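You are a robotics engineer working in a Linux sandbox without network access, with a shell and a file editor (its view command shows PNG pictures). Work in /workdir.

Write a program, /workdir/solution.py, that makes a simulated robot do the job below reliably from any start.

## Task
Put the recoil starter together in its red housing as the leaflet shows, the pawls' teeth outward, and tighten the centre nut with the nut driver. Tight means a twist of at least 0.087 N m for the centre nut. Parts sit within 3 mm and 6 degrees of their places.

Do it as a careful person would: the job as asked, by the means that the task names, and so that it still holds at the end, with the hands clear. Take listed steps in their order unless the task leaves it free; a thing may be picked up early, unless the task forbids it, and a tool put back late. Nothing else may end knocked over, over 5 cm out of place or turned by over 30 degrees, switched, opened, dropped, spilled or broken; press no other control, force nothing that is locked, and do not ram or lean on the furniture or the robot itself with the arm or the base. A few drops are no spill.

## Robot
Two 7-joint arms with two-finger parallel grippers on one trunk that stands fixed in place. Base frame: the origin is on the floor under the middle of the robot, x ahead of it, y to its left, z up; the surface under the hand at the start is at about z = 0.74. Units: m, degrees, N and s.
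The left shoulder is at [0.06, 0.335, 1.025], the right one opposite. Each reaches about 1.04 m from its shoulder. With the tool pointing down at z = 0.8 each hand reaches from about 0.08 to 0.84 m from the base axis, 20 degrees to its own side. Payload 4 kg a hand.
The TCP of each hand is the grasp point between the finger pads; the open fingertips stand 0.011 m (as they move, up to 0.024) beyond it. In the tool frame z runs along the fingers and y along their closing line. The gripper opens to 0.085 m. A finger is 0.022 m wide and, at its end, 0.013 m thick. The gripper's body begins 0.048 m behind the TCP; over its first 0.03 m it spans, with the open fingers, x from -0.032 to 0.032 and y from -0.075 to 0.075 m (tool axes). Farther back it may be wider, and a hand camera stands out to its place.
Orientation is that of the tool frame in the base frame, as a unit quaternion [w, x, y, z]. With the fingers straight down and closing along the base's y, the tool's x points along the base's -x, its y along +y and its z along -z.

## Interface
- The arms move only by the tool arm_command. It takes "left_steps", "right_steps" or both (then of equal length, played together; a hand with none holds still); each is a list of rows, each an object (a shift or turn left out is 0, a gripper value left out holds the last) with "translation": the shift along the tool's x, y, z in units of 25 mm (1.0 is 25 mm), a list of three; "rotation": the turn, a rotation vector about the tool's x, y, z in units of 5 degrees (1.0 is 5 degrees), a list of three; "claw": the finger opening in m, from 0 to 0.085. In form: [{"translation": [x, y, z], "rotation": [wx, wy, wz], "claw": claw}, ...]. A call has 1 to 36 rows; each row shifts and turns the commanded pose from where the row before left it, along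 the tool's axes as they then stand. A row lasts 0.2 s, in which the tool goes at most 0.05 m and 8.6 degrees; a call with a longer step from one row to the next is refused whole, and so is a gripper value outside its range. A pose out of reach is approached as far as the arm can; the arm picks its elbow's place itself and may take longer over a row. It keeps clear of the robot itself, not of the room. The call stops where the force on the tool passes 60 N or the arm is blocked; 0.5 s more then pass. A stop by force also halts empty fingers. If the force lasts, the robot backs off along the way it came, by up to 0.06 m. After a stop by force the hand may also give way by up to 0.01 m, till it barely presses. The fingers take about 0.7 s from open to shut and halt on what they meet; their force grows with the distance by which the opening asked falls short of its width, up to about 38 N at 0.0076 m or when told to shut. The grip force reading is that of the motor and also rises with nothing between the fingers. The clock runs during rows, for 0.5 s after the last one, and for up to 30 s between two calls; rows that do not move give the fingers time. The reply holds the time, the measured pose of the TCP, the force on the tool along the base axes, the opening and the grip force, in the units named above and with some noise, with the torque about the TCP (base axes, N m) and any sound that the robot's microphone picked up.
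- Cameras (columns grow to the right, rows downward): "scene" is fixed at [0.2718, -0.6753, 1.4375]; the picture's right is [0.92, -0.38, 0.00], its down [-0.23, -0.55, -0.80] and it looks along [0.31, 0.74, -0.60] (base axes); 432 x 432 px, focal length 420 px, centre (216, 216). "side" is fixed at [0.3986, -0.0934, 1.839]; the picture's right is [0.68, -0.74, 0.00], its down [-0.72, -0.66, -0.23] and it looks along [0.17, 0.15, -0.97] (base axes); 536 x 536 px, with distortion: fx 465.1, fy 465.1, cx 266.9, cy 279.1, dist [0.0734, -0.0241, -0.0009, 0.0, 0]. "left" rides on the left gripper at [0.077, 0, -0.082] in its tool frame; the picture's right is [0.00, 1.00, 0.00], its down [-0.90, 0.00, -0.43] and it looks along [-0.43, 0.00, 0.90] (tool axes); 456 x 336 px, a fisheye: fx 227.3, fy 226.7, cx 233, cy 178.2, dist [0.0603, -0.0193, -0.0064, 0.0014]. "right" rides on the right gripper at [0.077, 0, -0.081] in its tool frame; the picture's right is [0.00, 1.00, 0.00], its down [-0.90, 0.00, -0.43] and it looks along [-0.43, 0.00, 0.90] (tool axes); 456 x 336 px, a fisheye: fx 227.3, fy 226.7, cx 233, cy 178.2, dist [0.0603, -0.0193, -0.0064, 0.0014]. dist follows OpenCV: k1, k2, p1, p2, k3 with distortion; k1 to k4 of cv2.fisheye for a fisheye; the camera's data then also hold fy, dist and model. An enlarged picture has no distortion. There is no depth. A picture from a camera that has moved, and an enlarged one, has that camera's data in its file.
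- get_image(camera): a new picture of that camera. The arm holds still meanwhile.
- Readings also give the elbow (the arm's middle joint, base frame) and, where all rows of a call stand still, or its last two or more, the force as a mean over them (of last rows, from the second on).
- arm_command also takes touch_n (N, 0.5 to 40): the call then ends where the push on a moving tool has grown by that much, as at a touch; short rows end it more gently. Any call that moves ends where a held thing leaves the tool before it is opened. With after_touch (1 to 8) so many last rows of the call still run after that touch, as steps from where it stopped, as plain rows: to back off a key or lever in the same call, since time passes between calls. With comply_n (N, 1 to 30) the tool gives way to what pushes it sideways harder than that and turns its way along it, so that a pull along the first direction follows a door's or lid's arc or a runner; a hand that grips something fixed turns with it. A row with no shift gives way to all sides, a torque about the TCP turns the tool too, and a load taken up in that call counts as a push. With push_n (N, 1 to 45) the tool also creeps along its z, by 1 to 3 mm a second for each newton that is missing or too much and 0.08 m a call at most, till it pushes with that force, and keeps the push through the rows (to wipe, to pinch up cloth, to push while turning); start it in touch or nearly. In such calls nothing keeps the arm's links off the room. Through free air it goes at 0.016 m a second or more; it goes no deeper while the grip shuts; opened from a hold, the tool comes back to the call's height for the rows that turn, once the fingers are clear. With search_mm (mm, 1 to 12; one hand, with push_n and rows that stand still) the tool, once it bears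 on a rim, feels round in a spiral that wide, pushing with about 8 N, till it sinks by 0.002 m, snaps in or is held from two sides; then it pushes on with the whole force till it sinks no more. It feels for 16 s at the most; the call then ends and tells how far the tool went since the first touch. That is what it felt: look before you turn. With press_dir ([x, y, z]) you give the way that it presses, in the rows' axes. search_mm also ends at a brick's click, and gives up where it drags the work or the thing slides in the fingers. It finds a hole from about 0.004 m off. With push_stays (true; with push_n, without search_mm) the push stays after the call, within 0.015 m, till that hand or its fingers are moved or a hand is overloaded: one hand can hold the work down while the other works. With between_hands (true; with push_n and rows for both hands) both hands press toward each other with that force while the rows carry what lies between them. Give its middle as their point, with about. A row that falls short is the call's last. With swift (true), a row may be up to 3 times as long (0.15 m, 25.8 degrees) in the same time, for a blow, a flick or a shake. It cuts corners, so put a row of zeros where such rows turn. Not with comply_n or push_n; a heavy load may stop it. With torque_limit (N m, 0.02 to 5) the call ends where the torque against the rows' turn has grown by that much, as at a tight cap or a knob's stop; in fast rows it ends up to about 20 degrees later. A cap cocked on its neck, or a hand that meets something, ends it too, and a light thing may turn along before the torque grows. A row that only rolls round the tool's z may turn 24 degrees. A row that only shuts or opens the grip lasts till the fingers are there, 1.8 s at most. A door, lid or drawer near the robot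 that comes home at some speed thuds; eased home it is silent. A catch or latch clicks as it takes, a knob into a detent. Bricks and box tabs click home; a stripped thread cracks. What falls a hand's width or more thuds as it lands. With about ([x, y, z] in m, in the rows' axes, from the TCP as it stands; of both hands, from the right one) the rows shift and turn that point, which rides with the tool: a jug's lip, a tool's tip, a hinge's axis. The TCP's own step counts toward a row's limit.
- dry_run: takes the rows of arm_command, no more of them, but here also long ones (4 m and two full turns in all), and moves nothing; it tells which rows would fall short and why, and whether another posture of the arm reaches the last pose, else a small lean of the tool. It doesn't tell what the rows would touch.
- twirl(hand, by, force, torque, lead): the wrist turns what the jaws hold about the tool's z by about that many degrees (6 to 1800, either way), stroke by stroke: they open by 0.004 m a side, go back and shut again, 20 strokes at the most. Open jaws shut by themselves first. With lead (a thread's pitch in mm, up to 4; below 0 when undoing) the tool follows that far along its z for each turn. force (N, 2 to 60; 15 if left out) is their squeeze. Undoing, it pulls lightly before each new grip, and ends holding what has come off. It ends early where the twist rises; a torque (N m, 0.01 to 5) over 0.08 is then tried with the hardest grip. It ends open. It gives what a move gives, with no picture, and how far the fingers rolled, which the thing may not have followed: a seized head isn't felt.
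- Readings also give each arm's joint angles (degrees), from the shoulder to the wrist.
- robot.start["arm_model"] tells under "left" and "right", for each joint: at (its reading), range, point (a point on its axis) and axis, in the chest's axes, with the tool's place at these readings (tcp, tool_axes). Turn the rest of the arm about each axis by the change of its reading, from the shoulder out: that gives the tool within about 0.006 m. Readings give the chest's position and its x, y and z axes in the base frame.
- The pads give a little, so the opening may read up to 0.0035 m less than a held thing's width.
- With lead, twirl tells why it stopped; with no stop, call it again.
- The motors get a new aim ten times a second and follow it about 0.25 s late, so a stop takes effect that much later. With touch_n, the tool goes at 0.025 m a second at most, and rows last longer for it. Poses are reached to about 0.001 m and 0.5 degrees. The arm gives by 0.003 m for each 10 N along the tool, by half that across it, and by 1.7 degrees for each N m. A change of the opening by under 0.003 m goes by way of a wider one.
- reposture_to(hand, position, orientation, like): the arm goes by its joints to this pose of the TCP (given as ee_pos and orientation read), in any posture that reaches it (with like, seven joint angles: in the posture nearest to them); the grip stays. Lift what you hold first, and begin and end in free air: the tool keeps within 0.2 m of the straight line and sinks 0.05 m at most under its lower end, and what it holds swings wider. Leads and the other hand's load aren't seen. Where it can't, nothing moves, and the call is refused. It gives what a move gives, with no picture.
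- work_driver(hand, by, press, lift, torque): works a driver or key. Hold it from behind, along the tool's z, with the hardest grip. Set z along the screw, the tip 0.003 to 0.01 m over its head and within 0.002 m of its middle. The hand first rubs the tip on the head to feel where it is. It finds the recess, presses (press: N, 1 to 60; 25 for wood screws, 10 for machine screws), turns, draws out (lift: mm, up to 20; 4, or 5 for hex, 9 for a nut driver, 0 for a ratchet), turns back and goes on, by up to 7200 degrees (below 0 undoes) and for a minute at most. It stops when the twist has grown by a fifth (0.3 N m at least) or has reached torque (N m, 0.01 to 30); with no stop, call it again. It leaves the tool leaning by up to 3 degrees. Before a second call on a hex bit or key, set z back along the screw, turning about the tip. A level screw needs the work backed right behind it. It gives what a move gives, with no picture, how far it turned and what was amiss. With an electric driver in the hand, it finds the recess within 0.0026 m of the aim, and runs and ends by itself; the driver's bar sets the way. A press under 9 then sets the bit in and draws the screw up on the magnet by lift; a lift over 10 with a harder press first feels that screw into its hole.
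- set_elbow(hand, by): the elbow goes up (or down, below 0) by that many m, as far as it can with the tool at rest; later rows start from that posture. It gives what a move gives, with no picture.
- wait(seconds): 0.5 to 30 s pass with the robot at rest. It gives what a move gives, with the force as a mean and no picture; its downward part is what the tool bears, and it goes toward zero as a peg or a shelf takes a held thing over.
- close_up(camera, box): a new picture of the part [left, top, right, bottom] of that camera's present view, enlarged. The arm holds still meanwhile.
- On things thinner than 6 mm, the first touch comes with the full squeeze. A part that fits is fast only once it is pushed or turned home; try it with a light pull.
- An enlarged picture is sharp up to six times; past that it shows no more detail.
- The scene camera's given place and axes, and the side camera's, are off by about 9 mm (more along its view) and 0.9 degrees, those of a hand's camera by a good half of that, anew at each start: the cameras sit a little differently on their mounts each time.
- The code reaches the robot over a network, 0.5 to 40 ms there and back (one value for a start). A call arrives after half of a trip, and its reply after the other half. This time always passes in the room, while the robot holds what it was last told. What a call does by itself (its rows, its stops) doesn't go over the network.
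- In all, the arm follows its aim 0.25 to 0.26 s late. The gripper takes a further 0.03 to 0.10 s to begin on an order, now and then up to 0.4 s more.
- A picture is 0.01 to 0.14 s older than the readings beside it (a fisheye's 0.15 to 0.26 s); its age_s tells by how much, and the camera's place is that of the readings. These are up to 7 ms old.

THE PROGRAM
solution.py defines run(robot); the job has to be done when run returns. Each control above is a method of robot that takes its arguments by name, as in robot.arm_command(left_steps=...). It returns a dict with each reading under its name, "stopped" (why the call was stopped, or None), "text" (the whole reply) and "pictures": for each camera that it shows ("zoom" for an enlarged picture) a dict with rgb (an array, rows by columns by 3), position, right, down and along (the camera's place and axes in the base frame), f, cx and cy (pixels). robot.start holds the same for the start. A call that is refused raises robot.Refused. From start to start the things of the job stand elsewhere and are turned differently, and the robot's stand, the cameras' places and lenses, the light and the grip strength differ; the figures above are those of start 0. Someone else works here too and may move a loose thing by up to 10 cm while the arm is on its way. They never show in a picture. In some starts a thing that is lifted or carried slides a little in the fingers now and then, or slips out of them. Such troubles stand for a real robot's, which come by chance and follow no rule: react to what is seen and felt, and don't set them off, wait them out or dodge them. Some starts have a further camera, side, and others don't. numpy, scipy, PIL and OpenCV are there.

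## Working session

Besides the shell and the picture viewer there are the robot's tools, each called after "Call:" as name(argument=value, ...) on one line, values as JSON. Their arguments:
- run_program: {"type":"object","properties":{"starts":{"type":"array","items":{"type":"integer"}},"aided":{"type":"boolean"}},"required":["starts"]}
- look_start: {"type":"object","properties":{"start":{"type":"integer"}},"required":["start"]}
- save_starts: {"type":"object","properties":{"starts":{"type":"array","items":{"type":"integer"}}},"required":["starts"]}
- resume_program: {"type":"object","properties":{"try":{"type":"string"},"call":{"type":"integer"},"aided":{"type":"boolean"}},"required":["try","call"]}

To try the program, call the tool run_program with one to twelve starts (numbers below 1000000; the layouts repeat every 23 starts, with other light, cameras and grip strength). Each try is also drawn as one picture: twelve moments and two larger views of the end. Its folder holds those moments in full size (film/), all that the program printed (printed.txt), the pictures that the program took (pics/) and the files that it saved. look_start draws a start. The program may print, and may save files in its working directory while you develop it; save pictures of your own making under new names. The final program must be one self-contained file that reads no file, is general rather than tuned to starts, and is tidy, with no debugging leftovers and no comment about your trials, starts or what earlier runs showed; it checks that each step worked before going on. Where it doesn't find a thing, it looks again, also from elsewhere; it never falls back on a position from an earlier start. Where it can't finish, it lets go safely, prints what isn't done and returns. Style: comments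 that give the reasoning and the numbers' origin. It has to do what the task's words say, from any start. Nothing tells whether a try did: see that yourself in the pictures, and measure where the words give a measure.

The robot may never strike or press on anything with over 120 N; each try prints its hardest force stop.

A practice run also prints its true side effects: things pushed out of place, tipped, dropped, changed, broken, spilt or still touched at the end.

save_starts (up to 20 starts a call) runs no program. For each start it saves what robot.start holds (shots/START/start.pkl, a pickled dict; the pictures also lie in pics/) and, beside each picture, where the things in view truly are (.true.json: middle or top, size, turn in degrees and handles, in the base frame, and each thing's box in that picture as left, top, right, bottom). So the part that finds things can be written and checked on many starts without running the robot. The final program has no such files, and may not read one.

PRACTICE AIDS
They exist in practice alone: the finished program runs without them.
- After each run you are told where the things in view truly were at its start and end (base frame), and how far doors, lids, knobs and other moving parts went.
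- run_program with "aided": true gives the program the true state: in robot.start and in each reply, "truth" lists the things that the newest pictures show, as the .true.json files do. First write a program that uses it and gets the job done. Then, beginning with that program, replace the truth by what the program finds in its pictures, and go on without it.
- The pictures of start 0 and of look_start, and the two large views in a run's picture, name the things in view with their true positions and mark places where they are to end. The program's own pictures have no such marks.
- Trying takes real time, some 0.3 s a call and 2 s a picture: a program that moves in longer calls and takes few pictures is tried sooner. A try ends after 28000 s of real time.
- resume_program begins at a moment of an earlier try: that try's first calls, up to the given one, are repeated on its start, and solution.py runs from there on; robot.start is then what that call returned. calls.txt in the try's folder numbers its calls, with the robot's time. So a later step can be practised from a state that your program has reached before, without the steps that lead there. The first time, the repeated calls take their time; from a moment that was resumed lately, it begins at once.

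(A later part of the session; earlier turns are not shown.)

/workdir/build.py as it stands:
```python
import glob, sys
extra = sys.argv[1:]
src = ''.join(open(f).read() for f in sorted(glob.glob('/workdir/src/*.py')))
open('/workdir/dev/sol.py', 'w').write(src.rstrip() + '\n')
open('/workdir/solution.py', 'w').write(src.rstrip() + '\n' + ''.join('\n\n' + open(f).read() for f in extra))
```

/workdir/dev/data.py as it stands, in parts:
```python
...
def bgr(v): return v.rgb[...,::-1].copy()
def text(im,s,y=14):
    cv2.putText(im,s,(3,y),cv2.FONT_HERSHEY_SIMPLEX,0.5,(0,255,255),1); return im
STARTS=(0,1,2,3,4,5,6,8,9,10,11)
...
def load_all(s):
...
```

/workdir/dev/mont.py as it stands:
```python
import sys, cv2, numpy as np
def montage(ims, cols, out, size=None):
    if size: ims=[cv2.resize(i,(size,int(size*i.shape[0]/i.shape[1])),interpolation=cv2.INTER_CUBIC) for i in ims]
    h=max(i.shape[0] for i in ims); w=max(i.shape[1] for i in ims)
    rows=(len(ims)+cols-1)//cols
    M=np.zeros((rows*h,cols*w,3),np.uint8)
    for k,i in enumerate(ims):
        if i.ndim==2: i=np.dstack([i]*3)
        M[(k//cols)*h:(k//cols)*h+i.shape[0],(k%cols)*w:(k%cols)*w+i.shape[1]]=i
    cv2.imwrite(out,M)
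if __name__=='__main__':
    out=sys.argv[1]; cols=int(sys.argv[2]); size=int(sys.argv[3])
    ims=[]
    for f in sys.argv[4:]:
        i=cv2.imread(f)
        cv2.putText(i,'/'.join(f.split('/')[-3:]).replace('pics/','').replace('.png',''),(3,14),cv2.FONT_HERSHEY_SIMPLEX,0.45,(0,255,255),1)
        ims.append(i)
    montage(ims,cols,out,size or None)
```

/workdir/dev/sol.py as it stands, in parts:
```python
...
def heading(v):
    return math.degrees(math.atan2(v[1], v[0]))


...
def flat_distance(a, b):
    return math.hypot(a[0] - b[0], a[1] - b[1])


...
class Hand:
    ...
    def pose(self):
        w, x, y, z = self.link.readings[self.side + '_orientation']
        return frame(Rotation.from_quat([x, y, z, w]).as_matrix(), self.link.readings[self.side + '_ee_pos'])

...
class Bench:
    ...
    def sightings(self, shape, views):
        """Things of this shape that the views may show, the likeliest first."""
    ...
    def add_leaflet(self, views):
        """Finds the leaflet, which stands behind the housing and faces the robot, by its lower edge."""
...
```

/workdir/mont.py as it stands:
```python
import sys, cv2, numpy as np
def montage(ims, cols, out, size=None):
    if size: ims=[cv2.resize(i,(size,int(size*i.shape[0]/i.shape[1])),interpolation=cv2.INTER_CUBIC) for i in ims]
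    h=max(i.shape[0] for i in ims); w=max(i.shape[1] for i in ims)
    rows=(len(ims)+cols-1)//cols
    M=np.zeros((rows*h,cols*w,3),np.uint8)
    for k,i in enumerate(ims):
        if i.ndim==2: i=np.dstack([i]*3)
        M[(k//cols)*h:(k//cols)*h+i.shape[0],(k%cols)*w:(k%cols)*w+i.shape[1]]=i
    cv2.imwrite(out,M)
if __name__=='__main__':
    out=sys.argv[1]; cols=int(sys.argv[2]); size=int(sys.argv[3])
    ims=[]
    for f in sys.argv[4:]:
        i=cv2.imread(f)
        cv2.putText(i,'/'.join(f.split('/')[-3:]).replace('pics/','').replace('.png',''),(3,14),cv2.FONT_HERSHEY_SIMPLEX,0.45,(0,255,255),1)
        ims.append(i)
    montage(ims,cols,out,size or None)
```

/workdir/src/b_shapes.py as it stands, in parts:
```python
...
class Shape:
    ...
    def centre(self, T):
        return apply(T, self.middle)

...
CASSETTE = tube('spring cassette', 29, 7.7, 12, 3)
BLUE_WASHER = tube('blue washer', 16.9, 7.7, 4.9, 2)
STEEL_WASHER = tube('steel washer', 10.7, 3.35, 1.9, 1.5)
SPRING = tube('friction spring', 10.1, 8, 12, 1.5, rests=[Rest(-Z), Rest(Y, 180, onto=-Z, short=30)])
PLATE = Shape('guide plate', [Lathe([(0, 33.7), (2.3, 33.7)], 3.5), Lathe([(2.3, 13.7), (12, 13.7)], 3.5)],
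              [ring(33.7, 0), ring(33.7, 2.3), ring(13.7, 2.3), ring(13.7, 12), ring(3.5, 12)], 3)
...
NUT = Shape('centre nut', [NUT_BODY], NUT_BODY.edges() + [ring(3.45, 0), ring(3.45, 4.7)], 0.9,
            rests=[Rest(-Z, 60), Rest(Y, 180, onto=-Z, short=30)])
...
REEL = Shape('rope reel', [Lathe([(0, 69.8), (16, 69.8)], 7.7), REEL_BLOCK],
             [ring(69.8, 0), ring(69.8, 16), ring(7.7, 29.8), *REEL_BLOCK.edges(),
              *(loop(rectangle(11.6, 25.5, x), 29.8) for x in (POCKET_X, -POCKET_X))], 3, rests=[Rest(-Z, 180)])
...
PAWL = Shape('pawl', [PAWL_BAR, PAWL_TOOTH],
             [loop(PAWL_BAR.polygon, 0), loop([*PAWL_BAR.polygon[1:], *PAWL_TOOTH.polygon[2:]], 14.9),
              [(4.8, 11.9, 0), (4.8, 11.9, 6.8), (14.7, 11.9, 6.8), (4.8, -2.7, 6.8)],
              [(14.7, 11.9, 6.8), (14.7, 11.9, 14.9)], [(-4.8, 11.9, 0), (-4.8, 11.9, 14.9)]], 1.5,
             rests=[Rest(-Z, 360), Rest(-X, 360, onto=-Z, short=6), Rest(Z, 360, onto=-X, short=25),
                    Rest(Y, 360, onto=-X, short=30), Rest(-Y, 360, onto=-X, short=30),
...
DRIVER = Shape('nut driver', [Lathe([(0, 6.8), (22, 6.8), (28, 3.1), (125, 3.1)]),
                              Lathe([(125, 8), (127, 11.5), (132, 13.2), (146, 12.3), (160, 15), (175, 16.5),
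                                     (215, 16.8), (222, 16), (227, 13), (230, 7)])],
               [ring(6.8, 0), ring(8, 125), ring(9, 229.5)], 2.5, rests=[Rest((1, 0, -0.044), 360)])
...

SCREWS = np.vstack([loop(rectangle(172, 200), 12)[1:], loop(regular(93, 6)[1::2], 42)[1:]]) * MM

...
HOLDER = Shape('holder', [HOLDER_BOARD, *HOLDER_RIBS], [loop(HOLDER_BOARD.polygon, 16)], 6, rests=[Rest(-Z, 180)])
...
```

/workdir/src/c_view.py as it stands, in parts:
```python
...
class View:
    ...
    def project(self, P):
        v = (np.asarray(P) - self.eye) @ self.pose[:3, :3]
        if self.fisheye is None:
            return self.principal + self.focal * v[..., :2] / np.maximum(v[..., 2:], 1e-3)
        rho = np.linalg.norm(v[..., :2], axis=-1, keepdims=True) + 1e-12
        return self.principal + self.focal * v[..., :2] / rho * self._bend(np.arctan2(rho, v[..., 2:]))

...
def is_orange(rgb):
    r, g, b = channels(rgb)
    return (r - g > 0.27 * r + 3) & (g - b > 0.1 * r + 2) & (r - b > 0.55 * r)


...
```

```bash
cd /workdir && cat src/c_view.py src/d_hand.py
```

```text
# ------------------------------------------------------------------------------------------------ vision

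class View:
    """A picture with its lens and the camera's pose (x right, y down, z along the view)."""

    def __init__(self, picture, pose):
        self.rgb = np.asarray(picture['rgb'])[..., :3]
        self.focal = np.array([picture['f'], picture.get('fy', picture['f'])], float)
        self.principal = np.array([picture['cx'], picture['cy']], float)
        self.fisheye = picture['dist'] if picture.get('model') == 'fisheye' else None
        self.pose, self.eye = pose, pose[:3, 3]
        self.fields = {}

    def _bend(self, theta):
        return theta * (1 + sum(k * theta ** (2 * i + 2) for i, k in enumerate(self.fisheye)))

    def project(self, P):
        v = (np.asarray(P) - self.eye) @ self.pose[:3, :3]
        if self.fisheye is None:
            return self.principal + self.focal * v[..., :2] / np.maximum(v[..., 2:], 1e-3)
        rho = np.linalg.norm(v[..., :2], axis=-1, keepdims=True) + 1e-12
        return self.principal + self.focal * v[..., :2] / rho * self._bend(np.arctan2(rho, v[..., 2:]))

    def ray(self, uv):
        v = (np.asarray(uv, float) - self.principal) / self.focal
        if self.fisheye is not None:
            rho = np.linalg.norm(v, axis=-1, keepdims=True) + 1e-12
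            theta = np.linspace(0, 1.4, 200)
            v = v / rho * np.tan(np.interp(rho, self._bend(theta), theta))
        return unit(np.concatenate([v, np.ones_like(v[..., :1])], -1) @ self.pose[:3, :3].T)

    def on_level(self, uv, z):
        ray = self.ray(uv)
        return self.eye + ray * (z - self.eye[2]) / np.minimum(ray[..., 2:], -0.05)

    def inside(self, uv, margin=2):
        return ((uv >= margin) & (uv < np.array(self.rgb.shape[1::-1]) - 1 - margin)).all(-1)

    def scale(self, point):
        """Pixels per metre at a point."""
        return self.focal[0] / max(np.dot(point - self.eye, self.pose[:3, 2]), 0.02)

    def plan(self, centre, half, pixel):
        """The picture as it falls on the level square round a point, and each pixel's place there."""
        g = np.arange(-half, half, pixel)
        P = np.dstack([*np.meshgrid(centre[0] + g, centre[1] + g), np.full((len(g), len(g)), centre[2])])
        smooth = cv2.GaussianBlur(self.rgb, (0, 0), 0.4 * pixel * self.scale(centre))
        return lookup(smooth, self.project(P)), P

    def field(self, blur):
        blur = round(max(blur, 0.8) * 4) / 4
        if blur not in self.fields:
            self.fields[blur] = edge_field(self.rgb, blur)
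        return self.fields[blur]

    def edges(self, shape, T, blockers=()):
        """A shape's visible edge points, with their pixels and their normals in the picture."""
        P, D = shape.seen(T, self.eye, blockers)
        uv = self.project(P)
        along = self.project(P + 0.1 * MM * D) - uv
        return P, uv, unit(np.c_[along[:, 1], -along[:, 0]])


FAINT_EDGE = 0.02       # the table's brush marks and the cameras' grain stay below this step per blur radius


def lookup(image, uv):
    uv = np.asarray(uv, np.float32)
    return cv2.remap(image, uv[..., 0], uv[..., 1], cv2.INTER_LINEAR)


def tones(rgb, blur):
    """The smoothed picture on a logarithmic scale, on which an edge's step hardly depends on the light."""
    return cv2.GaussianBlur(np.log(rgb.astype(np.float32) + 25), (0, 0), blur)


def edge_field(rgb, blur):
    """Edge directions as doubled-angle vectors: about 1 long on a clear edge and 0 on a plain surface."""
    smooth = tones(rgb, 0.8 * blur)
    gx, gy = (cv2.Sobel(smooth, cv2.CV_32F, i, 1 - i, scale=blur / 8) for i in (1, 0))
    xx, xy, yy = (cv2.GaussianBlur((a * b).mean(2), (0, 0), 0.6 * blur) for a, b in ((gx, gx), (gx, gy), (gy, gy)))
    return np.dstack([xx - yy, 2 * xy]) / (xx + yy + FAINT_EDGE ** 2)[..., None]


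def doubled(normals):
    return np.c_[normals[:, 0] ** 2 - normals[:, 1] ** 2, 2 * normals[:, 0] * normals[:, 1]]


def agreement(shape, T, views, blockers=(), tolerance=0.3 * MM):
    """How well the pictures' edges follow a shape's: 0 for chance, 1 for a clear edge all along."""
    scores = []
    for view in views:
        _, uv, normals = view.edges(shape, T, blockers)
        keep = view.inside(uv)
        if keep.sum() < 8:
            scores.append(0.0)
            continue
        field = view.field(tolerance * view.scale(shape.centre(T)))
        scores.append((lookup(field, uv[None, keep])[0] * doubled(normals[keep])).sum(1).mean())
    return float(np.mean(scores))


def search(shape, poses, view, reach, tolerance, blockers=()):
    """Slides the edges of each pose over the picture, level and up to reach to every side.

    Returns a map of the agreement for each pose, and the shift that each cell of the maps stands for."""
    outlines = [view.edges(shape, T, blockers) for T in poses]
    points = np.vstack([P for P, _, _ in outlines] + [poses[0][:3, 3]])
    height = np.median(points[:, 2])
    centre = view.on_level(view.project(points.mean(0)), height)
    pixel = tolerance / 1.5
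    spots = [(view.on_level(uv, height) - centre)[:, :2] / pixel for _, uv, _ in outlines]
    size, n = int(np.abs(np.vstack(spots)).max(initial=0)) + 2, round(reach / pixel)
    image, places = view.plan(centre, (size + n + 0.25) * pixel, pixel)
    field = edge_field(image, 1.5) * view.inside(view.project(places), 2 + 3 * tolerance * view.scale(centre))[..., None]
    maps, field = [], cv2.split(field.astype(np.float32))
    for (_, uv, normals), spot in zip(outlines, spots):
        along = (view.on_level(uv + normals[:, ::-1] * (1, -1), height) - centre)[:, :2] / pixel - spot
        template = np.zeros((2 * size + 1, 2 * size + 1, 2), np.float32)
        u, v = np.round(spot + size).astype(int).T
        np.add.at(template, (v, u), -doubled(unit(along)) / max(len(uv), 20))
        maps.append(sum(cv2.matchTemplate(f, t, cv2.TM_CCORR) for f, t in zip(field, cv2.split(template))))
    return np.array(maps), places[size:-size, size:-size] - centre


def fit(shape, T, views, slack, reach=1.5 * MM, blockers=(), axes=np.eye(3)):
    """Refines a pose until the shape's edges lie on the pictures' edges.

    slack tells how far the pose may be off along (metres) and about (degrees) each of the axes."""
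    stiffness = 1 / np.r_[slack[:3], np.radians(slack[3:])] ** 2
    moved = np.zeros(6)
    images = [tones(view.rgb, max(0.8, 0.15 * MM * view.scale(shape.centre(T)))) for view in views]
    for width in np.geomspace(reach, 0.35 * MM, 7):
        centre = shape.centre(T)
        rows, misses, weights = [], [], []
        for view, image in zip(views, images):
            P, uv, normals = view.edges(shape, T, blockers)
            keep = view.inside(uv, 4)
            if keep.sum() < 4:
                continue
            P, uv, normals = P[keep], uv[keep], normals[keep]
            span = max(width * view.scale(centre), 1.5)
            offsets = np.arange(-round(4 * span) - 2, round(4 * span) + 3) / 2
            across = uv[:, None] + offsets[:, None] * normals[:, None]
            sideways = 1.5 * normals[:, None, ::-1] * (1, -1)
            profile = sum(lookup(image, across + k * sideways) for k in (-1, 0, 1)) / 3
            step = np.linalg.norm(profile[:, 4:] - profile[:, :-4], axis=2)
            offsets = offsets[2:-2]
            # Of the steps along each normal, the clear and near one is taken.
            crest = (step >= np.roll(step, 1, 1)) & (step >= np.roll(step, -1, 1))
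            merit = crest * step / (step + 0.15) * np.exp(-0.5 * (offsets / span) ** 2)
            pick = merit[:, 1:-1].argmax(1) + 1
            left, top, right = (step[np.arange(len(P)), pick + k] for k in (-1, 0, 1))
            found = offsets[pick] + np.clip(0.25 * (right - left) / np.maximum(2 * top - left - right, 1e-6), -.25, .25)
            slope = np.stack([((view.project(P + MM * a) - uv) * normals).sum(1) / MM for a in np.eye(3)], 1)
            size = np.linalg.norm(slope, axis=1)
            rows.append(np.c_[slope @ axes, np.cross(P - centre, slope) @ axes] / size[:, None])
            misses.append(found / size)
            weights.append(merit.any(1) * top / (top + 0.08))
        if not rows:
            break
        J, miss, weight = np.vstack(rows), np.concatenate(misses), np.concatenate(weights)
        change = np.zeros(6)
        for _ in range(4):      # an edge is taken to be good to 0.5 mm, as neighbouring points err together
            w = weight / (1 + ((miss - J @ change) / (0.6 * width)) ** 2) / (0.5 * MM) ** 2
            change = np.linalg.solve((J.T * w) @ J + np.diag(stiffness), (J.T * w) @ miss - stiffness * moved)
        moved += change
        T = shifted(turned(T, Rotation.from_rotvec(axes @ change[3:]).as_matrix(), centre), axes @ change[:3])
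    return T


def locate(shape, views, guess, floor, reach=20 * MM, blockers=()):
    """Finds how a part lies near a guess, from pictures taken from two sides. Returns (agreement, pose)."""
    step = math.degrees(2.4 * MM / shape.radius)        # its far corners are then within about 1 mm
    poses = [shape.resting(R, guess, floor) for rest in shape.rests for R in rest.rotations(min(step, 12))]
    centres = np.array([shape.centre(T) for T in poses])
    scores, spots = 0, []
    for view in views:
        maps, shifts = search(shape, poses, view, reach, 0.7 * MM, blockers)
        maps = (maps - 0.05 * np.linalg.norm(shifts, axis=2) / reach).reshape(len(poses), -1)      # of twins, the nearer
        scores = scores + maps.max(1)
        spots.append(view.project(centres + shifts.reshape(-1, 3)[maps.argmax(1)]))
    results = []
    for i in np.argsort(-scores)[:4]:
        T = shifted(poses[i], triangulate(views, [uv[i] for uv in spots]) - centres[i])
        if abs(T[2, 3] - poses[i][2, 3]) < 40 * MM:
            T = fit(shape, T, views, [3 * MM] * 3 + [3, 3, 10], blockers=blockers)
            results.append((agreement(shape, T, views, blockers), T))
    return max(results, key=lambda result: result[0], default=(0.0, poses[0]))


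def triangulate(views, pixels):
    A, b = np.zeros((3, 3)), np.zeros(3)
    for view, uv in zip(views, pixels):
        ray = view.ray(uv)
        across = np.eye(3) - np.outer(ray, ray)
        A, b = A + across, b + across @ view.eye
    return np.linalg.lstsq(A, b, rcond=None)[0]


def channels(rgb):
    return cv2.split(cv2.GaussianBlur(rgb.astype(np.float32), (0, 0), 0.8))


def is_red(rgb):
    r, g, b = channels(rgb)
    return (r - g > 0.28 * r + 4) & (b > g - 0.07 * r)


def is_orange(rgb):
    r, g, b = channels(rgb)
    return (r - g > 0.27 * r + 3) & (g - b > 0.1 * r + 2) & (r - b > 0.55 * r)


def blobs(mask):
    """The connected patches of a mask, largest first."""
    count, labels, stats, _ = cv2.connectedComponentsWithStats(mask.astype(np.uint8), connectivity=4)
    order = sorted(range(1, count), key=lambda i: -stats[i, cv2.CC_STAT_AREA])
    return [labels == i for i in order[:40] if stats[i, cv2.CC_STAT_AREA] > 8]


def pixels(mask):
    return np.argwhere(mask)[:, ::-1].astype(float)


# ------------------------------------------------------------------------------------------------- hands

WRIST_TO_TCP = 0.31
UPPER_ARM, FOREARM = 0.421, 0.314
ARM_REACH = 0.727       # shoulder to wrist, leaving the elbow bent by some 17 degrees
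# A hand's roll counts from where its camera faces the shoulder and grows as the camera swings inward.
# The last joint ends near 0 and 350, so all work keeps to this range and never crosses its ends.
ROLL_RANGE = (10, 300)
ROW_SHIFT, ROW_TURN = 0.04, 8.0
STILL_ROWS = 3          # a picture matches the readings only once the arm has stood for this long


class Link:
    """The robot and its latest readings."""

    def __init__(self, robot):
        self.robot, self.readings = robot, robot.start

    def call(self, control, **arguments):
        try:
            reply = getattr(self.robot, control)(**arguments)
        except self.robot.Refused as refusal:
            raise Trouble(f'{control} was refused: {refusal}') from None
        if 'left_ee_pos' in reply:
            self.readings = reply
        return reply


def camera_axes(picture):
    u, _, v = np.linalg.svd(np.array([picture['right'], picture['down'], picture['along']], float).T)
    return u @ v


class Hand:
    def __init__(self, link, side):
        start = link.readings
        self.link, self.side, self.sign = link, side, 1 if side == 'left' else -1
        self.shoulder = np.array(start['chest position']) + start['arm_model'][side]['point'][1]
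        self.aim = self.pose                    # the commanded pose, from which the rows count
        self.lens = start['pictures'][side]
        axes = camera_axes(self.lens)
        self.camera_turn = self.aim[:3, :3].T @ axes
        # The camera's true pose, relative to the TCP and the reported camera axes. Calibration corrects it.
        self.mount = frame(p=axes.T @ (self.lens['position'] - self.aim[:3, 3]))

    @property
    def pose(self):
        w, x, y, z = self.link.readings[self.side + '_orientation']
        return frame(Rotation.from_quat([x, y, z, w]).as_matrix(), self.link.readings[self.side + '_ee_pos'])

    @property
    def opening(self):
        return self.link.readings[self.side + '_grip_width']

    @property
    def force(self):
        readings = self.link.readings
        return np.array(readings.get(self.side + '_mean force', readings[self.side + '_contact_force']))

    # ---- what the arm can do

    def outward(self, point):
        return unit((point - self.shoulder) * (1, 1, 0))

    def bearing(self, T):
        return heading(T[:3, 3] - WRIST_TO_TCP * T[:3, 2] - self.shoulder)

    def roll(self, T):
        upright = swing(T[:3, 2], -Z) @ T[:3, :3]
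        return (self.sign * (heading(-upright[:, 0]) - self.bearing(T)) + 45) % 360 - 45

    def orientation(self, point, roll, lean=0.0):
        """The tool's axes for working at a point, with the fingers leaning away from the shoulder."""
        out = self.outward(point)
        return turn(np.cross(out, Z), lean) @ turn(Z, heading(out) + self.sign * roll) @ DOWN

    def reaches(self, T):
        arm = T[:3, 3] - WRIST_TO_TCP * T[:3, 2] - self.shoulder
        length = np.linalg.norm(arm)
        if not 0.3 < length < ARM_REACH or not ROLL_RANGE[0] <= self.roll(T) <= ROLL_RANGE[1]:
            return False
        dip = math.acos((FOREARM ** 2 + length ** 2 - UPPER_ARM ** 2) / (2 * FOREARM * length))
        forearm = turn(np.cross(Z, arm), 0.6 * math.degrees(dip)) @ arm      # the elbow is up and somewhat out
        return angle(forearm, T[:3, 2]) < 108       # the wrist bends by 117 degrees at most

    # ---- moving

    def path(self, start, end, shift=ROW_SHIFT, turn_by=ROW_TURN):
        """Poses from start to end that roll the way round which the last joint allows."""
        yaws = [self.bearing(T) + self.sign * self.roll(T) for T in (start, end)]
        leans = [frame(swing(-Z, T[:3, 2]), T[:3, 3]) for T in (start, end)]
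        turning = abs(yaws[1] - yaws[0]) + np.linalg.norm(rotvec(leans[0][:3, :3].T @ leans[1][:3, :3]))
        n = max(1, math.ceil(np.linalg.norm(end[:3, 3] - start[:3, 3]) / shift), math.ceil(turning / turn_by))
        return [blend(*leans, s) @ frame(turn(Z, yaws[0] + s * (yaws[1] - yaws[0])) @ DOWN)
                for s in np.arange(1, n + 1) / n]

    def rows(self, waypoints, shift=ROW_SHIFT, turn_by=ROW_TURN):
        poses = [self.aim]
        for waypoint in waypoints:
            poses += self.path(poses[-1], waypoint, shift, turn_by)
        steps = [inv(a) @ b for a, b in zip(poses, poses[1:])]
        return [{'translation': (step[:3, 3] / 0.025).tolist(), 'rotation': (rotvec(step[:3, :3]) / 5).tolist()}
                for step in steps]

    def can_move(self, *waypoints):
        rows = self.rows(waypoints, shift=0.2, turn_by=40)
        return 'fall short' not in self.link.call('dry_run', **{self.side + '_steps': rows})['text']

    def command(self, rows, **options):
        return self.link.call('arm_command', **{self.side + '_steps': rows}, **options)

    def move(self, *waypoints, opening=None, still=0, shift=ROW_SHIFT, touch=None):
        """Goes through the waypoints. With touch (N) it tells whether a touch ended the move early."""
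        rows = self.rows(waypoints, shift) + [{} for _ in range(still)]
        if opening is not None:
            rows[0]['claw'] = float(np.clip(opening, 0, 0.085))
        for i in range(0, len(rows), 36):
            stopped = self.command(rows[i:i + 36], **({'touch_n': touch} if touch else {}))['stopped']
            if stopped:
                self.aim = self.pose
                if touch and 'as much as was asked' in stopped:
                    return True
                raise Trouble(f'the {self.side} hand {stopped}')
        if np.linalg.norm(self.pose[:3, 3] - waypoints[-1][:3, 3]) > 8 * MM:
            self.aim = self.pose
            raise Trouble(f'the {self.side} hand fell short')
        # The readings scatter by 0.5 mm round the commanded pose; a part of the difference is real drift.
        self.aim = blend(waypoints[-1], self.pose, 0.3)
        return False

    def set_opening(self, opening):
        self.command([{'claw': float(np.clip(opening, 0, 0.085))}])

    # ---- looking

    def camera(self, T):
        return frame(T[:3, :3] @ self.camera_turn, T[:3, 3]) @ self.mount

    def viewpoint(self, point, distance, roll, aside=0.0, slant=18.0, lean=0):
        """A pose that shows a point slant degrees off the tool's axis, where the fingers don't cover it."""
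        eye = self.camera(np.eye(4))[:3, 3]
        sight = unit(np.array([-math.tan(math.radians(slant)), math.tan(math.radians(aside)), 1]))
        for leaning, rolled in itertools.product(range(lean, 50, 3), (roll, roll + 10, roll + 20)):
            R = self.orientation(point, rolled, leaning)
            T = frame(R, point - R @ (eye + distance * sight))
            if self.reaches(T):
                return T
        return None

    def look(self, point=None, radius=None):
        """A picture from the hand's camera: all of it, or enlarged to some radius round a point."""
        if point is None:
            picture = self.link.call('get_image', camera=self.side)['pictures'][self.side]
        else:
            wide = View(self.lens, self.camera(self.pose))
            size = np.array(wide.rgb.shape[1::-1])
            half = wide.focal[0] * math.atan(radius / np.linalg.norm(point - wide.eye))
            half = float(np.clip(half, size[0] / 12, size[1] / 2))      # sharp up to six times
            middle = np.clip(wide.project(point), half, size - half)
            box = [round(v) for v in (*(middle - half), *(middle + half))]
            picture = self.link.call('close_up', camera=self.side, box=box)['pictures']['zoom']
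        reported = frame(camera_axes(picture), self.pose[:3, 3])
        view = View(picture, reported @ self.mount)
        view.reported, view.target, view.radius = reported, point, radius
        return view


def slot_pixels(view, middle):
    """Where a view shows the middles of the housing's slots, their angles round the post, and its foot."""
    image, places = view.plan(middle, 0.1, 0.4 * MM)
    r, g, _ = channels(image)
    around = cv2.morphologyEx(r - g, cv2.MORPH_CLOSE, np.ones((23, 23), np.uint8))
    centres = []
    for blob in blobs((r - g < 0.5 * around) & (around > 12)):
        width, length = np.sqrt(12 * np.abs(np.linalg.eigvalsh(np.cov(places[blob][:, :2].T))))
        if 3.5 * MM < width < 7 * MM and 25 * MM < length < 31 * MM:        # a whole slot is 5 x 28 mm
            centres.append(places[blob].mean(0))
    if len(centres) < 9:
        return None
    centres = np.array(centres)
    circle = least_squares(lambda c: np.linalg.norm(centres[:, :2] - c[:2], axis=1) - c[2],
                           [*middle[:2], SLOT_RADIUS], loss='soft_l1', f_scale=MM, x_scale=MM)
    centres = centres[np.abs(circle.fun) < 1.5 * MM]
    if len(centres) < 9 or abs(circle.x[2] - SLOT_RADIUS) > 6 * MM:
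        return None
    spokes = centres[:, :2] - circle.x[:2]
    return view.project(centres), np.arctan2(spokes[:, 1], spokes[:, 0]), np.r_[circle.x[:2], middle[2]]


def calibrate(sightings):
    """Fits the hands' camera mounts and the slot circle to (hand, view, pixels, angles, foot) sightings.

    Returns the circle's middle, the heading of one slot, and the typical miss in pixels."""
    hands = list(dict.fromkeys(hand for hand, *_ in sightings))
    phase = np.angle(np.exp(18j * np.concatenate([s[3] for s in sightings])).mean()) / 18
    pitch = math.radians(20)

    def mount(hand, x):
        change = x[4 + 6 * hands.index(hand):][:6]
        return hand.mount @ frame(Rotation.from_rotvec(change[3:]).as_matrix(), change[:3])

    def misses(x):
        result = []
        for hand, view, uv, angles, _ in sightings:
            a = np.round((angles - phase) / pitch) * pitch + x[3]
            view.pose = view.reported @ mount(hand, x)
            view.eye = view.pose[:3, 3]
            result.append(view.project(x[:3] + SLOT_RADIUS * np.c_[np.cos(a), np.sin(a), 0 * a]) - uv)
        return np.concatenate(result).ravel()

    start = np.r_[np.mean([s[4] for s in sightings], axis=0), phase, np.zeros(6 * len(hands))]
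    best = least_squares(misses, start, loss='soft_l1', f_scale=0.3, x_scale=MM).x
    miss = np.median(np.abs(misses(best)))
    for hand in hands:
        hand.mount = mount(hand, best)
    return best[:3], math.degrees(best[3]), miss
```

```bash
cd /workdir && cat src/e_bench.py && cat dev/data.py && cat dev/collect.py && cat dev/sv.py
```

```text
# ------------------------------------------------------------------------------------------------- bench

class Thing:
    def __init__(self, shape, pose):
        self.shape, self.pose = shape, pose

    @property
    def centre(self):
        return self.shape.centre(self.pose)

    @property
    def bottom(self):
        return self.shape.lowest(self.pose)

    @property
    def rest(self):
        return min(self.shape.rests, key=lambda rest: angle(self.pose[:3, :3] @ rest.down, -Z))

    def skin(self):
        return apply(self.pose, self.shape.skin)

    def distance(self, P):
        return self.shape.distance(apply(inv(self.pose), P))


class Bench:
    """What is known of the table and the things on it."""

    def __init__(self, housing_pose):
        self.housing = Thing(HOUSING, housing_pose)
        self.table = housing_pose[2, 3]
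        self.things = [self.housing]

    def on_post(self, height):
        return apply(self.housing.pose, Z * height * MM)

    def near(self, point, radius, ignore=None):
        return [thing for thing in self.things
                if thing is not ignore and flat_distance(thing.centre, point) < radius + thing.shape.radius]

    def support(self, point, ignore=None):
        """The height of the topmost thing under a point, and that thing (None for the table)."""
        plumb = np.array([*point[:2], self.table]) + np.outer(np.arange(0.1, 0, -0.25 * MM), Z)
        tops = [(plumb[thing.distance(plumb) < 1e-6, 2].max(initial=0), thing) for thing in self.near(point, 0, ignore)]
        return max([(self.table, None), *tops], key=lambda top: top[0])

    def room(self, thing, radius=0.05):
        """The gap between a thing and its nearest neighbour, below 0 where they cut into each other."""
        skin = thing.skin()
        gaps = [min(other.distance(skin).min(), thing.distance(other.skin()).min())
                for other in self.near(thing.centre, thing.shape.radius + radius, thing)]
        return min(gaps, default=radius)

    def land(self, shape, T, eye):
        """Slides a sighted pose along the line of sight till it rests on something. None if no part lies so."""
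        centre = shape.centre(T)
        for height in self.table + np.arange(66, -1, -2) * MM:
            point = centre + (eye - centre) / (eye[2] - centre[2]) * (height - shape.lowest(T))
            floor, support = self.support(point)
            if abs(floor - height) < 1.5 * MM:
                thing = Thing(shape, shape.resting(T[:3, :3], point, floor))
                return thing if self.is_plausible(thing, support) else None
        return None

    def is_plausible(self, thing, support):
        """Rules out the leaflet's drawings, the housing's screws, and the hubs and holes of other parts."""
        if support is not None and support.shape is LEAFLET:
            return False
        lookalikes = [other.centre for other in self.things if other.shape is not HOLDER]
        lookalikes += list(apply(self.housing.pose, SCREWS))
        if min(flat_distance(thing.centre, point) for point in lookalikes) < 6 * MM:
            return False
        return thing.shape is PAWL or self.room(thing, 0) > -3 * MM     # a pawl is sighted by colour, without its yaw

    def sightings(self, shape, views):
        """Things of this shape that the views may show, the likeliest first."""
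        found = []
        for merit, T, view in sorted(self.orange_spots(views) if shape is PAWL else self.edge_spots(shape, views),
                                     key=lambda spot: -spot[0])[:60]:
            thing = self.land(shape, T, view.eye)
            if thing and all(flat_distance(thing.centre, other.centre) > shape.radius for other in found):
                thing.merit = merit
                found.append(thing)
        return found

    def edge_spots(self, shape, views):
        tolerance = float(np.clip(0.04 * shape.radius, 0.8 * MM, 4 * MM))
        step = min(15, math.degrees(3 * tolerance / shape.radius))
        rotations = [R for rest in shape.rests for R in rest.rotations(step)]
        around = np.round(regular(1.5 * min(shape.radius, 0.04) / tolerance, 32)).astype(int)
        for view in views:
            poses = [shape.resting(R, view.target, self.table + 6 * MM) for R in rotations]
            maps, shifts = search(shape, poses, view, view.radius, tolerance)
            best = maps.max(0)
            peaks = np.argwhere((best >= cv2.dilate(best, np.ones((7, 7), np.uint8))) & (best > 0.3))
            for peak in peaks:
                k = maps[:, peak[0], peak[1]].argmax()
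                # Long straight edges fit a shape just as well a little farther on; a real part does not.
                beside = maps[k][tuple(np.clip(peak + around, 0, len(best) - 1).T)].max()
                yield best[tuple(peak)] - max(beside, 0), shifted(poses[k], shifts[tuple(peak)]), view

    def orange_spots(self, views):
        for view in views:
            for blob in blobs(cv2.morphologyEx(is_orange(view.rgb).astype(np.uint8), cv2.MORPH_OPEN, np.ones((2, 2)))):
                point = view.on_level(pixels(blob).mean(0), self.table + PAWL.middle[2])
                area = blob.sum() / view.scale(point) ** 2 / (400 * MM ** 2)        # a pawl shows about 400 mm2
                if 0.1 < area < 2.5:
                    yield min(area, 1), PAWL.resting(np.eye(3), point, self.table), view

    def add_leaflet(self, views):
        """Finds the leaflet, which stands behind the housing and faces the robot, by its lower edge."""
        foot = self.on_post(0) + 0.3 * X
        poses = [frame(turn(Z, yaw) @ turn(Y, -LEAFLET_SLOPE), foot) for yaw in range(-30, 31, 2)]
        searches = [search(LEAFLET, poses, view, 0.2, 4 * MM) for view in views]
        total = sum(maps for maps, _ in searches)
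        k, i, j = np.unravel_index(total.argmax(), total.shape)
        if total[k, i, j] > 0.5:
            self.things.append(Thing(LEAFLET, shifted(poses[k], searches[0][1][i, j])))
        return total[k, i, j]


import pickle, glob, sys
from sol import *
from mont import montage
np.set_printoptions(suppress=True,linewidth=150,precision=2)
def unpack(d):
    v=View(d,d['pose']); v.reported=d['reported']; v.d=d; return v
def load(s):
    f=sorted(glob.glob(f'/workdir/runs/*_start{s}/data.pkl'))[-1]
    D=pickle.load(open(f,'rb'))
    for k in ('cal','survey','close'): D[k]=[unpack(d) for d in D[k]]
    return D
def draw(v,shape,T,blockers=(),im=None,col=(0,255,0)):
    im=v.rgb[...,::-1].copy() if im is None else im
    P,uv,n=v.edges(shape,T,blockers)
    for p in uv: cv2.circle(im,tuple(np.round(p*16).astype(int)),10,col,-1,cv2.LINE_AA,4)
    return im
def bgr(v): return v.rgb[...,::-1].copy()
def text(im,s,y=14):
    cv2.putText(im,s,(3,y),cv2.FONT_HERSHEY_SIMPLEX,0.5,(0,255,255),1); return im
STARTS=(0,1,2,3,4,5,6,8,9,10,11)
def pairs(name):
    for s in STARTS:
        D=load(s)
        for t in D['truth']:
            if name in t['name']:
                V=[v for v in D['close'] if np.allclose(v.d['centre'],t['centre'])]
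                if len(V)==2: yield s,t,V,D
def load_all(s):
    import json
    D=load(s); d=sorted(glob.glob(f'/workdir/runs/*_start{s}/data.pkl'))[-1][:-9]
    fs=sorted(glob.glob(d+'/pics/*left.json')+glob.glob(d+'/pics/*right.json'))[-6:]
    D['wide']=[]
    for f,v in zip(fs,D['survey'][1::3]):
        j=json.load(open(f)); j['rgb']=cv2.imread(f[:-4]+'png')[...,::-1].copy()
        w=View(j,frame(camera_axes(j),v.d['tool'][:3,3])@D['mounts'][v.d['side']][0]); w.target=v.d['tile'].copy(); w.target[2]=.74; w.radius=.3; D['wide'].append(w)
    for v in D['survey']: v.target=v.d['tile'].copy(); v.target[2]=.74; v.radius=.115
    D['bench']=Bench(level([*D['H'][:2],D['H'][2]-SLOT_HEIGHT],D['yaw']))
    return D
import pickle
def run(robot):
    link = Link(robot)
    L, R = Hand(link, 'left'), Hand(link, 'right')
    def park(h):
        p = np.array([0.42, h.sign * 0.5, 1.05]); h.move(frame(h.orientation(p, 40), p), opening=0.085)
    def pack(v, **k):
        return dict(rgb=v.rgb, f=v.focal[0], fy=v.focal[1], cx=v.principal[0], cy=v.principal[1], dist=v.fisheye, model=None if v.fisheye is None else 'fisheye', pose=v.pose, reported=v.reported, tool=v.blockers[0][1], **k)
    park(L)
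    R.move(R.viewpoint(np.array([0.55, 0.05, 0.74]), 0.4, 40), still=3)
    v = R.look()
    b = blobs(cv2.morphologyEx(is_red(v.rgb).astype(np.uint8), cv2.MORPH_CLOSE, np.ones((5, 5), np.uint8)))[0]
    H = v.on_level(pixels(b), 0.765).mean(0); H[2] = 0.755
    print('red', H)
    S = []
    for h in (R, L):
        if h is L: park(R)
        for roll, lean, d in ((20, 0, 0.26), (110, 25, 0.25), (200, 0, 0.25), (110, 0, 0.30)):
            T = h.viewpoint(H, d, roll, lean=lean, slant=20)
            h.move(T, still=3)
            v = h.look(H, 0.085)
            s = slot_pixels(v, H)
            print(h.side, roll, round(angle(T[:3, 2], -Z)), s and len(s[0]), link.readings[h.side + '_joint angles'])
            if s: S.append((h, v, *s)); H = s[2]
    H, ph, miss = calibrate(S)
    print('CAL', np.round(H, 4), ph, miss)
    table = H[2] - SLOT_HEIGHT
    sc = [agreement(HOUSING, level([H[0], H[1], table], ph - 10 + 20 * k), [s[1] for s in S], tolerance=0.8 * MM) for k in range(18)]
    yaw = wrap(ph - 10 + 20 * np.argmax(sc)); print(np.round(sc, 2), yaw)
    out = dict(H=H, yaw=yaw, table=table, cal=[pack(s[1], side=s[0].side, uv=s[2], angles=s[3]) for s in S], survey=[], close=[], mounts={h.side: (h.mount, h.camera_turn) for h in (L, R)})
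    truth = {}
    def note():
        for t in link.readings.get('truth', []): truth[(t['name'], tuple(t['centre']))] = t
    for h, ys in ((L, (0.17, 0.35, 0.53)), (R, (-0.01, -0.19, -0.37))):
        if h is R: park(L)
        for y in ys:
            P = np.array([H[0] + 0.04, y, table])
            h.move(h.viewpoint(P, 0.40, 90 - h.sign * heading(h.outward(P)), slant=10), still=3)
            for dx in (-0.175, 0, 0.175):
                v = h.look(P + dx * X, 0.105); out['survey'].append(pack(v, tile=P + dx * X, side=h.side))
            for t in link.robot.get_image(camera=h.side).get('truth', []): truth[(t['name'], tuple(t['centre']))] = t
    for t in robot.start['truth']: truth[(t['name'], tuple(t['centre']))] = t
    out['truth'] = list(truth.values())
    cur = R
    for t in sorted(truth.values(), key=lambda t: t['centre'][1]):
        if 'holder' in t['name']: continue
        P = np.array(t['centre']); h = L if P[1] > 0.05 else R
        if h is not cur: park(cur); cur = h
        for aside in (-14, 14):
            T = h.viewpoint(P, 0.24, 15, aside)
            try: h.move(T, still=3)
            except Trouble as e: print(t['name'], e); continue
            out['close'].append(pack(h.look(P, max(t['size']) / 2 + 0.015), name=t['name'], centre=P, side=h.side))
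    pickle.dump(out, open('data.pkl', 'wb'))
from data import *
import time
KIND={'holder':HOLDER,'reel':REEL,'cassette':CASSETTE,'plate':PLATE,'driver':DRIVER,'blue':BLUE_WASHER,'steel':STEEL_WASHER,'friction':SPRING,'centre nut':NUT}
HOLDER.rests=[Rest(-Z,180)]
for name in sys.argv[1:]:
  shape=KIND[name]
  for s in STARTS:
    D=load_all(s); B=D['bench']; t=[t for t in D['truth'] if name in t['name']][0]; t0=time.time()
    F=B.sightings(shape,D['wide'] if shape.radius>.025 else D['survey']); F.sort(key=lambda f:-f[0])
    good=[f for f in F if flat_distance(shape.centre(f[1]),t['centre'])<.015]; bad=[f for f in F if flat_distance(shape.centre(f[1]),t['centre'])>=.015]
    print(name,s,['%.2f'%f[0] for f in good[:3]],' | '.join('%.2f (%.2f %.2f)'%(f[0],*shape.centre(f[1])[:2]) for f in bad[:4]),round(time.time()-t0,1))
```

```bash
cd /workdir && sed -i 's/rectangle(172, 200)/rectangle(177, 206)/' src/b_shapes.py && python3 build.py && ls runs v | head -120; ls shots/0 shots/0/pics; cat shots/0/pics/*scene.true.json | head -60
```

```text
runs:
002_start0
003_start0
004_start0
005_start0
006_start0
007_start4
007_start8
008_start0
008_start1
008_start10
008_start11
008_start2
008_start3
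008_start5
008_start6
008_start7
008_start9

v:
a.png
b.png
blue.png
cassette.png
d_blue.png
d_cassette.png
d_friction.png
d_nut.png
d_pawl.png
d_plate.png
d_reel.png
d_steel.png
friction.png
nut.png
pawl.png
plate.png
reel.png
steel.png
shots/0:
pics
start.pkl

shots/0/pics:
000_left.json
000_left.png
000_left.true.json
000_right.json
000_right.png
000_right.true.json
000_scene.json
000_scene.png
000_scene.true.json
000_side.json
000_side.png
000_side.true.json
{"time_s": 0.0, "things": [{"name": "spring cassette", "centre": [0.786, 0.215, 0.746], "size": [0.058, 0.058, 0.012], "yaw": -82.0, "tilt": 0, "foot_top_z": [0.74, 0.752], "box": [246, 189, 266, 203]}, {"name": "blue thrust washer", "centre": [0.606, -0.195, 0.766], "size": [0.034, 0.032, 0.005], "yaw": -96.0, "tilt": 0, "foot_top_z": [0.764, 0.769], "box": [263, 305, 280, 320]}, {"name": "rope reel", "centre": [0.55, 0.326, 0.755], "size": [0.14, 0.14, 0.03], "yaw": 129.0, "tilt": 0, "foot_top_z": [0.74, 0.77], "box": [142, 181, 187, 210]}, {"name": "orange pawl", "centre": [0.548, -0.09, 0.747], "size": [0.02, 0.024, 0.015], "yaw": -138.0, "tilt": 0, "foot_top_z": [0.74, 0.755], "box": [220, 285, 231, 297]}, {"name": "orange pawl", "centre": [0.467, -0.045, 0.759], "size": [0.02, 0.024, 0.015], "yaw": 25.0, "tilt": 0, "foot_top_z": [0.752, 0.767], "box": [175, 278, 186, 292]}, {"name": "friction spring", "centre": [0.722, -0.149, 0.746], "size": [0.021, 0.021, 0.012], "yaw": -138.0, "tilt": 0, "foot_top_z": [0.74, 0.752], "box": [301, 282, 311, 293]}, {"name": "guide plate", "centre": [0.745, -0.275, 0.746], "size": [0.068, 0.068, 0.012], "yaw": -115.0, "tilt": 0, "foot_top_z": [0.74, 0.752], "box": [333, 314, 368, 342]}, {"name": "steel washer", "centre": [0.599, -0.255, 0.765], "size": [0.022, 0.021, 0.002],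 "yaw": -96.0, "tilt": 0, "foot_top_z": [0.764, 0.766], "box": [278, 332, 290, 341]}, {"name": "starter parts holder", "centre": [0.55, -0.25, 0.752], "size": [0.2, 0.18, 0.024], "yaw": -96.0, "tilt": 0, "foot_top_z": [0.74, 0.764], "box": [200, 298, 327, 412]}]}
```

View /workdir/start0/pics/000_scene.png

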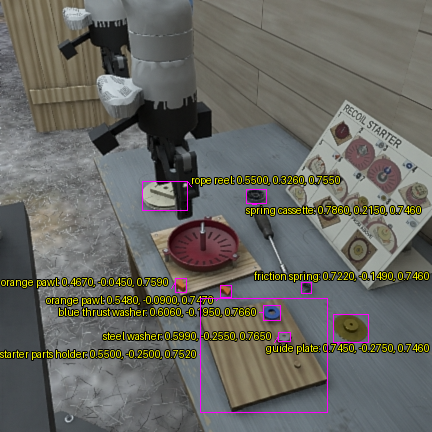

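```bash
cd /workdir && cat > dev/sv.py <<'EOF'
from data import *
import time
ORDER=[('holder',HOLDER),('reel',REEL),('plate',PLATE),('cassette',CASSETTE),('driver',DRIVER),('blue',BLUE_WASHER),('steel',STEEL_WASHER),('pawl',PAWL),('friction',SPRING),('centre nut',NUT)]
for s in [int(a) for a in sys.argv[1:]] or STARTS:
  D=load_all(s); B=D['bench']; t0=time.time()
  print('START',s,'leaflet %.2f'%B.add_leaflet(D['wide']), B.things[-1].pose[:3,3], round(heading(B.things[-1].pose[:3,1])-90), round(time.time()-t0,1))
  for name,shape in ORDER:
    ts=[t for t in D['truth'] if name in t['name']]; t0=time.time()
    F=B.sightings(shape,D['wide'] if shape.radius>.025 else D['survey'])
    def d(f): return min([flat_distance(f.centre,t['centre']) for t in ts],default=9)
    print('  %-10s'%name,' | '.join(('OK %.2f d%.0f'%(f.merit,d(f)*1e3) if d(f)<.02 else 'xx %.2f (%.2f %.2f)'%(f.merit,*f.centre[:2])) for f in F[:4]),round(time.time()-t0,1))
    good=[f for f in F if d(f)<.02]
    B.things+=good[:len(ts)]
EOF
cd dev && PYTHONPATH=.. timeout 560 python3 -u sv.py 0 1 2
```

```text
Traceback (most recent call last):
  File "/workdir/dev/sv.py", line 1, in <module>
    from data import *
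  File "/workdir/dev/data.py", line 2, in <module>
    from sol import *
  File "/workdir/dev/sol.py", line 16, in <module>
    import cv2
ModuleNotFoundError: No module named 'cv2'
```

```bash
cd /workdir/dev && echo $PYTHONPATH; ls; PYTHONPATH=$PYTHONPATH:.. timeout 560 python3 -u sv.py 0 1 2
```

```text
blue.pkl
cal0.pkl
cal0.py
cal1.py
cassette.pkl
chk.py
col.py
collect.py
data.py
dims.py
drv.py
friction.pkl
loc.py
m2.py
m3.py
m4.py
meas.py
mont.py
nut.pkl
pawl.pkl
plate.pkl
reel.pkl
sol.py
steel.pkl
sv.py
x0.py
START 0 leaflet 2.46 [ 0.87 -0.    0.74] -6 2.8
  holder     OK 0.35 d2 | xx 0.22 (0.85 -0.64) | xx 0.20 (0.32 0.00) | xx 0.17 (0.32 0.16) 2.7
  reel       OK 0.58 d2 | xx 0.09 (0.60 -0.19) 2.8
  plate      OK 0.82 d3 | xx 0.54 (0.79 0.22) | xx 0.29 (0.62 0.13) | xx 0.25 (0.35 0.03) 3.0
  cassette   xx 0.74 (0.74 -0.28) | OK 0.65 d5 | xx 0.30 (0.37 -0.08) | xx 0.27 (0.37 0.17) 3.6
  driver     OK 0.30 d1 | xx 0.15 (0.49 0.30) | xx 0.15 (0.47 -0.25) | xx 0.14 (0.76 -0.42) 4.2
  blue       OK 0.93 d3 | xx 0.48 (0.73 -0.15) | xx 0.48 (0.74 -0.27) | xx 0.41 (0.60 -0.26) 2.1
  steel      OK 0.92 d3 | xx 0.65 (0.73 -0.15) | xx 0.44 (0.77 -0.13) | xx 0.36 (0.59 -0.32) 2.2
  pawl       OK 0.96 d4 | OK 0.86 d4 0.2
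  friction   OK 0.72 d3 | xx 0.71 (0.78 0.21) | xx 0.52 (0.59 -0.32) | xx 0.38 (0.55 -0.08) 6.0
  centre nut OK 0.61 d1 | xx 0.55 (0.74 0.12) | xx 0.46 (0.33 -0.04) | xx 0.45 (0.34 -0.14) 4.2
START 1 leaflet 2.26 [0.85 0.23 0.74] -8 3.1
  holder     OK 0.39 d4 | xx 0.25 (0.33 -0.13) | xx 0.22 (0.85 -0.59) | xx 0.22 (0.31 -0.31) 2.9
  reel       OK 0.52 d3 | xx 0.20 (0.38 0.03) | xx 0.14 (0.55 -0.08) | xx 0.10 (0.30 0.16) 3.1
  plate      OK 0.79 d2 | xx 0.47 (0.74 0.31) | xx 0.28 (0.36 0.17) | xx 0.28 (0.36 0.04) 3.3
  cassette   OK 0.78 d1 | xx 0.72 (0.73 -0.21) | xx 0.32 (0.37 -0.18) | xx 0.32 (0.37 0.04) 3.5
  driver     OK 0.29 d6 | xx 0.18 (0.39 -0.39) | xx 0.18 (0.43 -0.24) | xx 0.16 (0.40 0.27) 3.6
  blue       OK 0.84 d2 | xx 0.41 (0.55 -0.14) | xx 0.31 (0.46 0.05) | xx 0.21 (0.33 0.20) 2.1
  steel      OK 0.85 d2 | xx 0.61 (0.47 0.05) | xx 0.46 (0.41 0.05) | xx 0.39 (0.55 -0.20) 2.1
  pawl       OK 0.89 d4 0.1
  friction   OK 0.69 d2 | xx 0.46 (0.55 -0.20) | xx 0.40 (0.51 0.08) | xx 0.33 (0.53 0.15) 5.6
  centre nut xx 0.57 (0.71 0.23) | OK 0.46 d2 | xx 0.44 (0.34 -0.14) | xx 0.44 (0.34 -0.03) 4.0
START 2 leaflet 2.16 [0.85 0.06 0.74] 0 2.5
  holder     OK 0.33 d2 | xx 0.21 (0.32 0.16) | xx 0.20 (0.31 -0.11) | xx 0.18 (0.86 0.74) 2.4
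  reel       OK 0.57 d1 | xx 0.14 (0.63 -0.19) 1.9
  plate      OK 0.80 d4 | xx 0.54 (0.75 0.24) | xx 0.28 (0.36 0.17) | xx 0.25 (0.63 0.13) 3.1
  cassette   OK 0.83 d2 | xx 0.71 (0.73 -0.23) | xx 0.29 (0.76 0.17) | xx 0.28 (0.37 -0.19) 3.3
  driver     OK 0.29 d3 | xx 0.17 (0.40 -0.21) | xx 0.15 (0.58 0.18) | xx 0.15 (0.77 0.20) 3.7
  blue       OK 0.93 d2 | xx 0.55 (0.44 -0.36) | xx 0.44 (0.43 -0.10) | xx 0.39 (0.62 -0.26) 2.2
  steel      OK 0.86 d3 | xx 0.55 (0.44 -0.35) | xx 0.30 (0.39 0.43) | xx 0.29 (0.62 -0.32) 2.3
  pawl       OK 0.38 d9 | OK 0.12 d9 0.1
  friction   OK 0.70 d1 | xx 0.46 (0.62 -0.32) | xx 0.39 (0.51 0.03) | xx 0.37 (0.57 0.10) 5.6
  centre nut xx 0.56 (0.76 0.17) | OK 0.54 d2 | xx 0.46 (0.34 0.13) | xx 0.45 (0.34 -0.14) 5.4
```

```bash
cd /workdir/dev && cat > pw.py <<'EOF'
from data import *
ims=[]
for s in STARTS:
  D=load_all(s)
  for t in D['truth']:
    if 'pawl' in t['name']:
      c=np.array(t['centre'])
      v=min(D['survey'],key=lambda v:flat_distance(v.target,c))
      uv=v.project(c).astype(int); r=28
      im=np.pad(bgr(v),((r,r),(r,r),(0,0)))[uv[1]:uv[1]+2*r,uv[0]:uv[0]+2*r]
      m=np.pad(is_orange(v.rgb),r)[uv[1]:uv[1]+2*r,uv[0]:uv[0]+2*r]
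      im=cv2.resize(np.hstack([im,np.dstack([m*255]*3).astype(np.uint8)]),None,fx=2,fy=2,interpolation=cv2.INTER_NEAREST)
      ims.append(text(im,str(s)))
ims+= [ims[0]*0]*(-len(ims)%4)
cv2.imwrite('../v/a.png',np.vstack([np.hstack(ims[i:i+4]) for i in range(0,len(ims),4)]))
EOF
python3 pw.py
```

```text
(no output)
```

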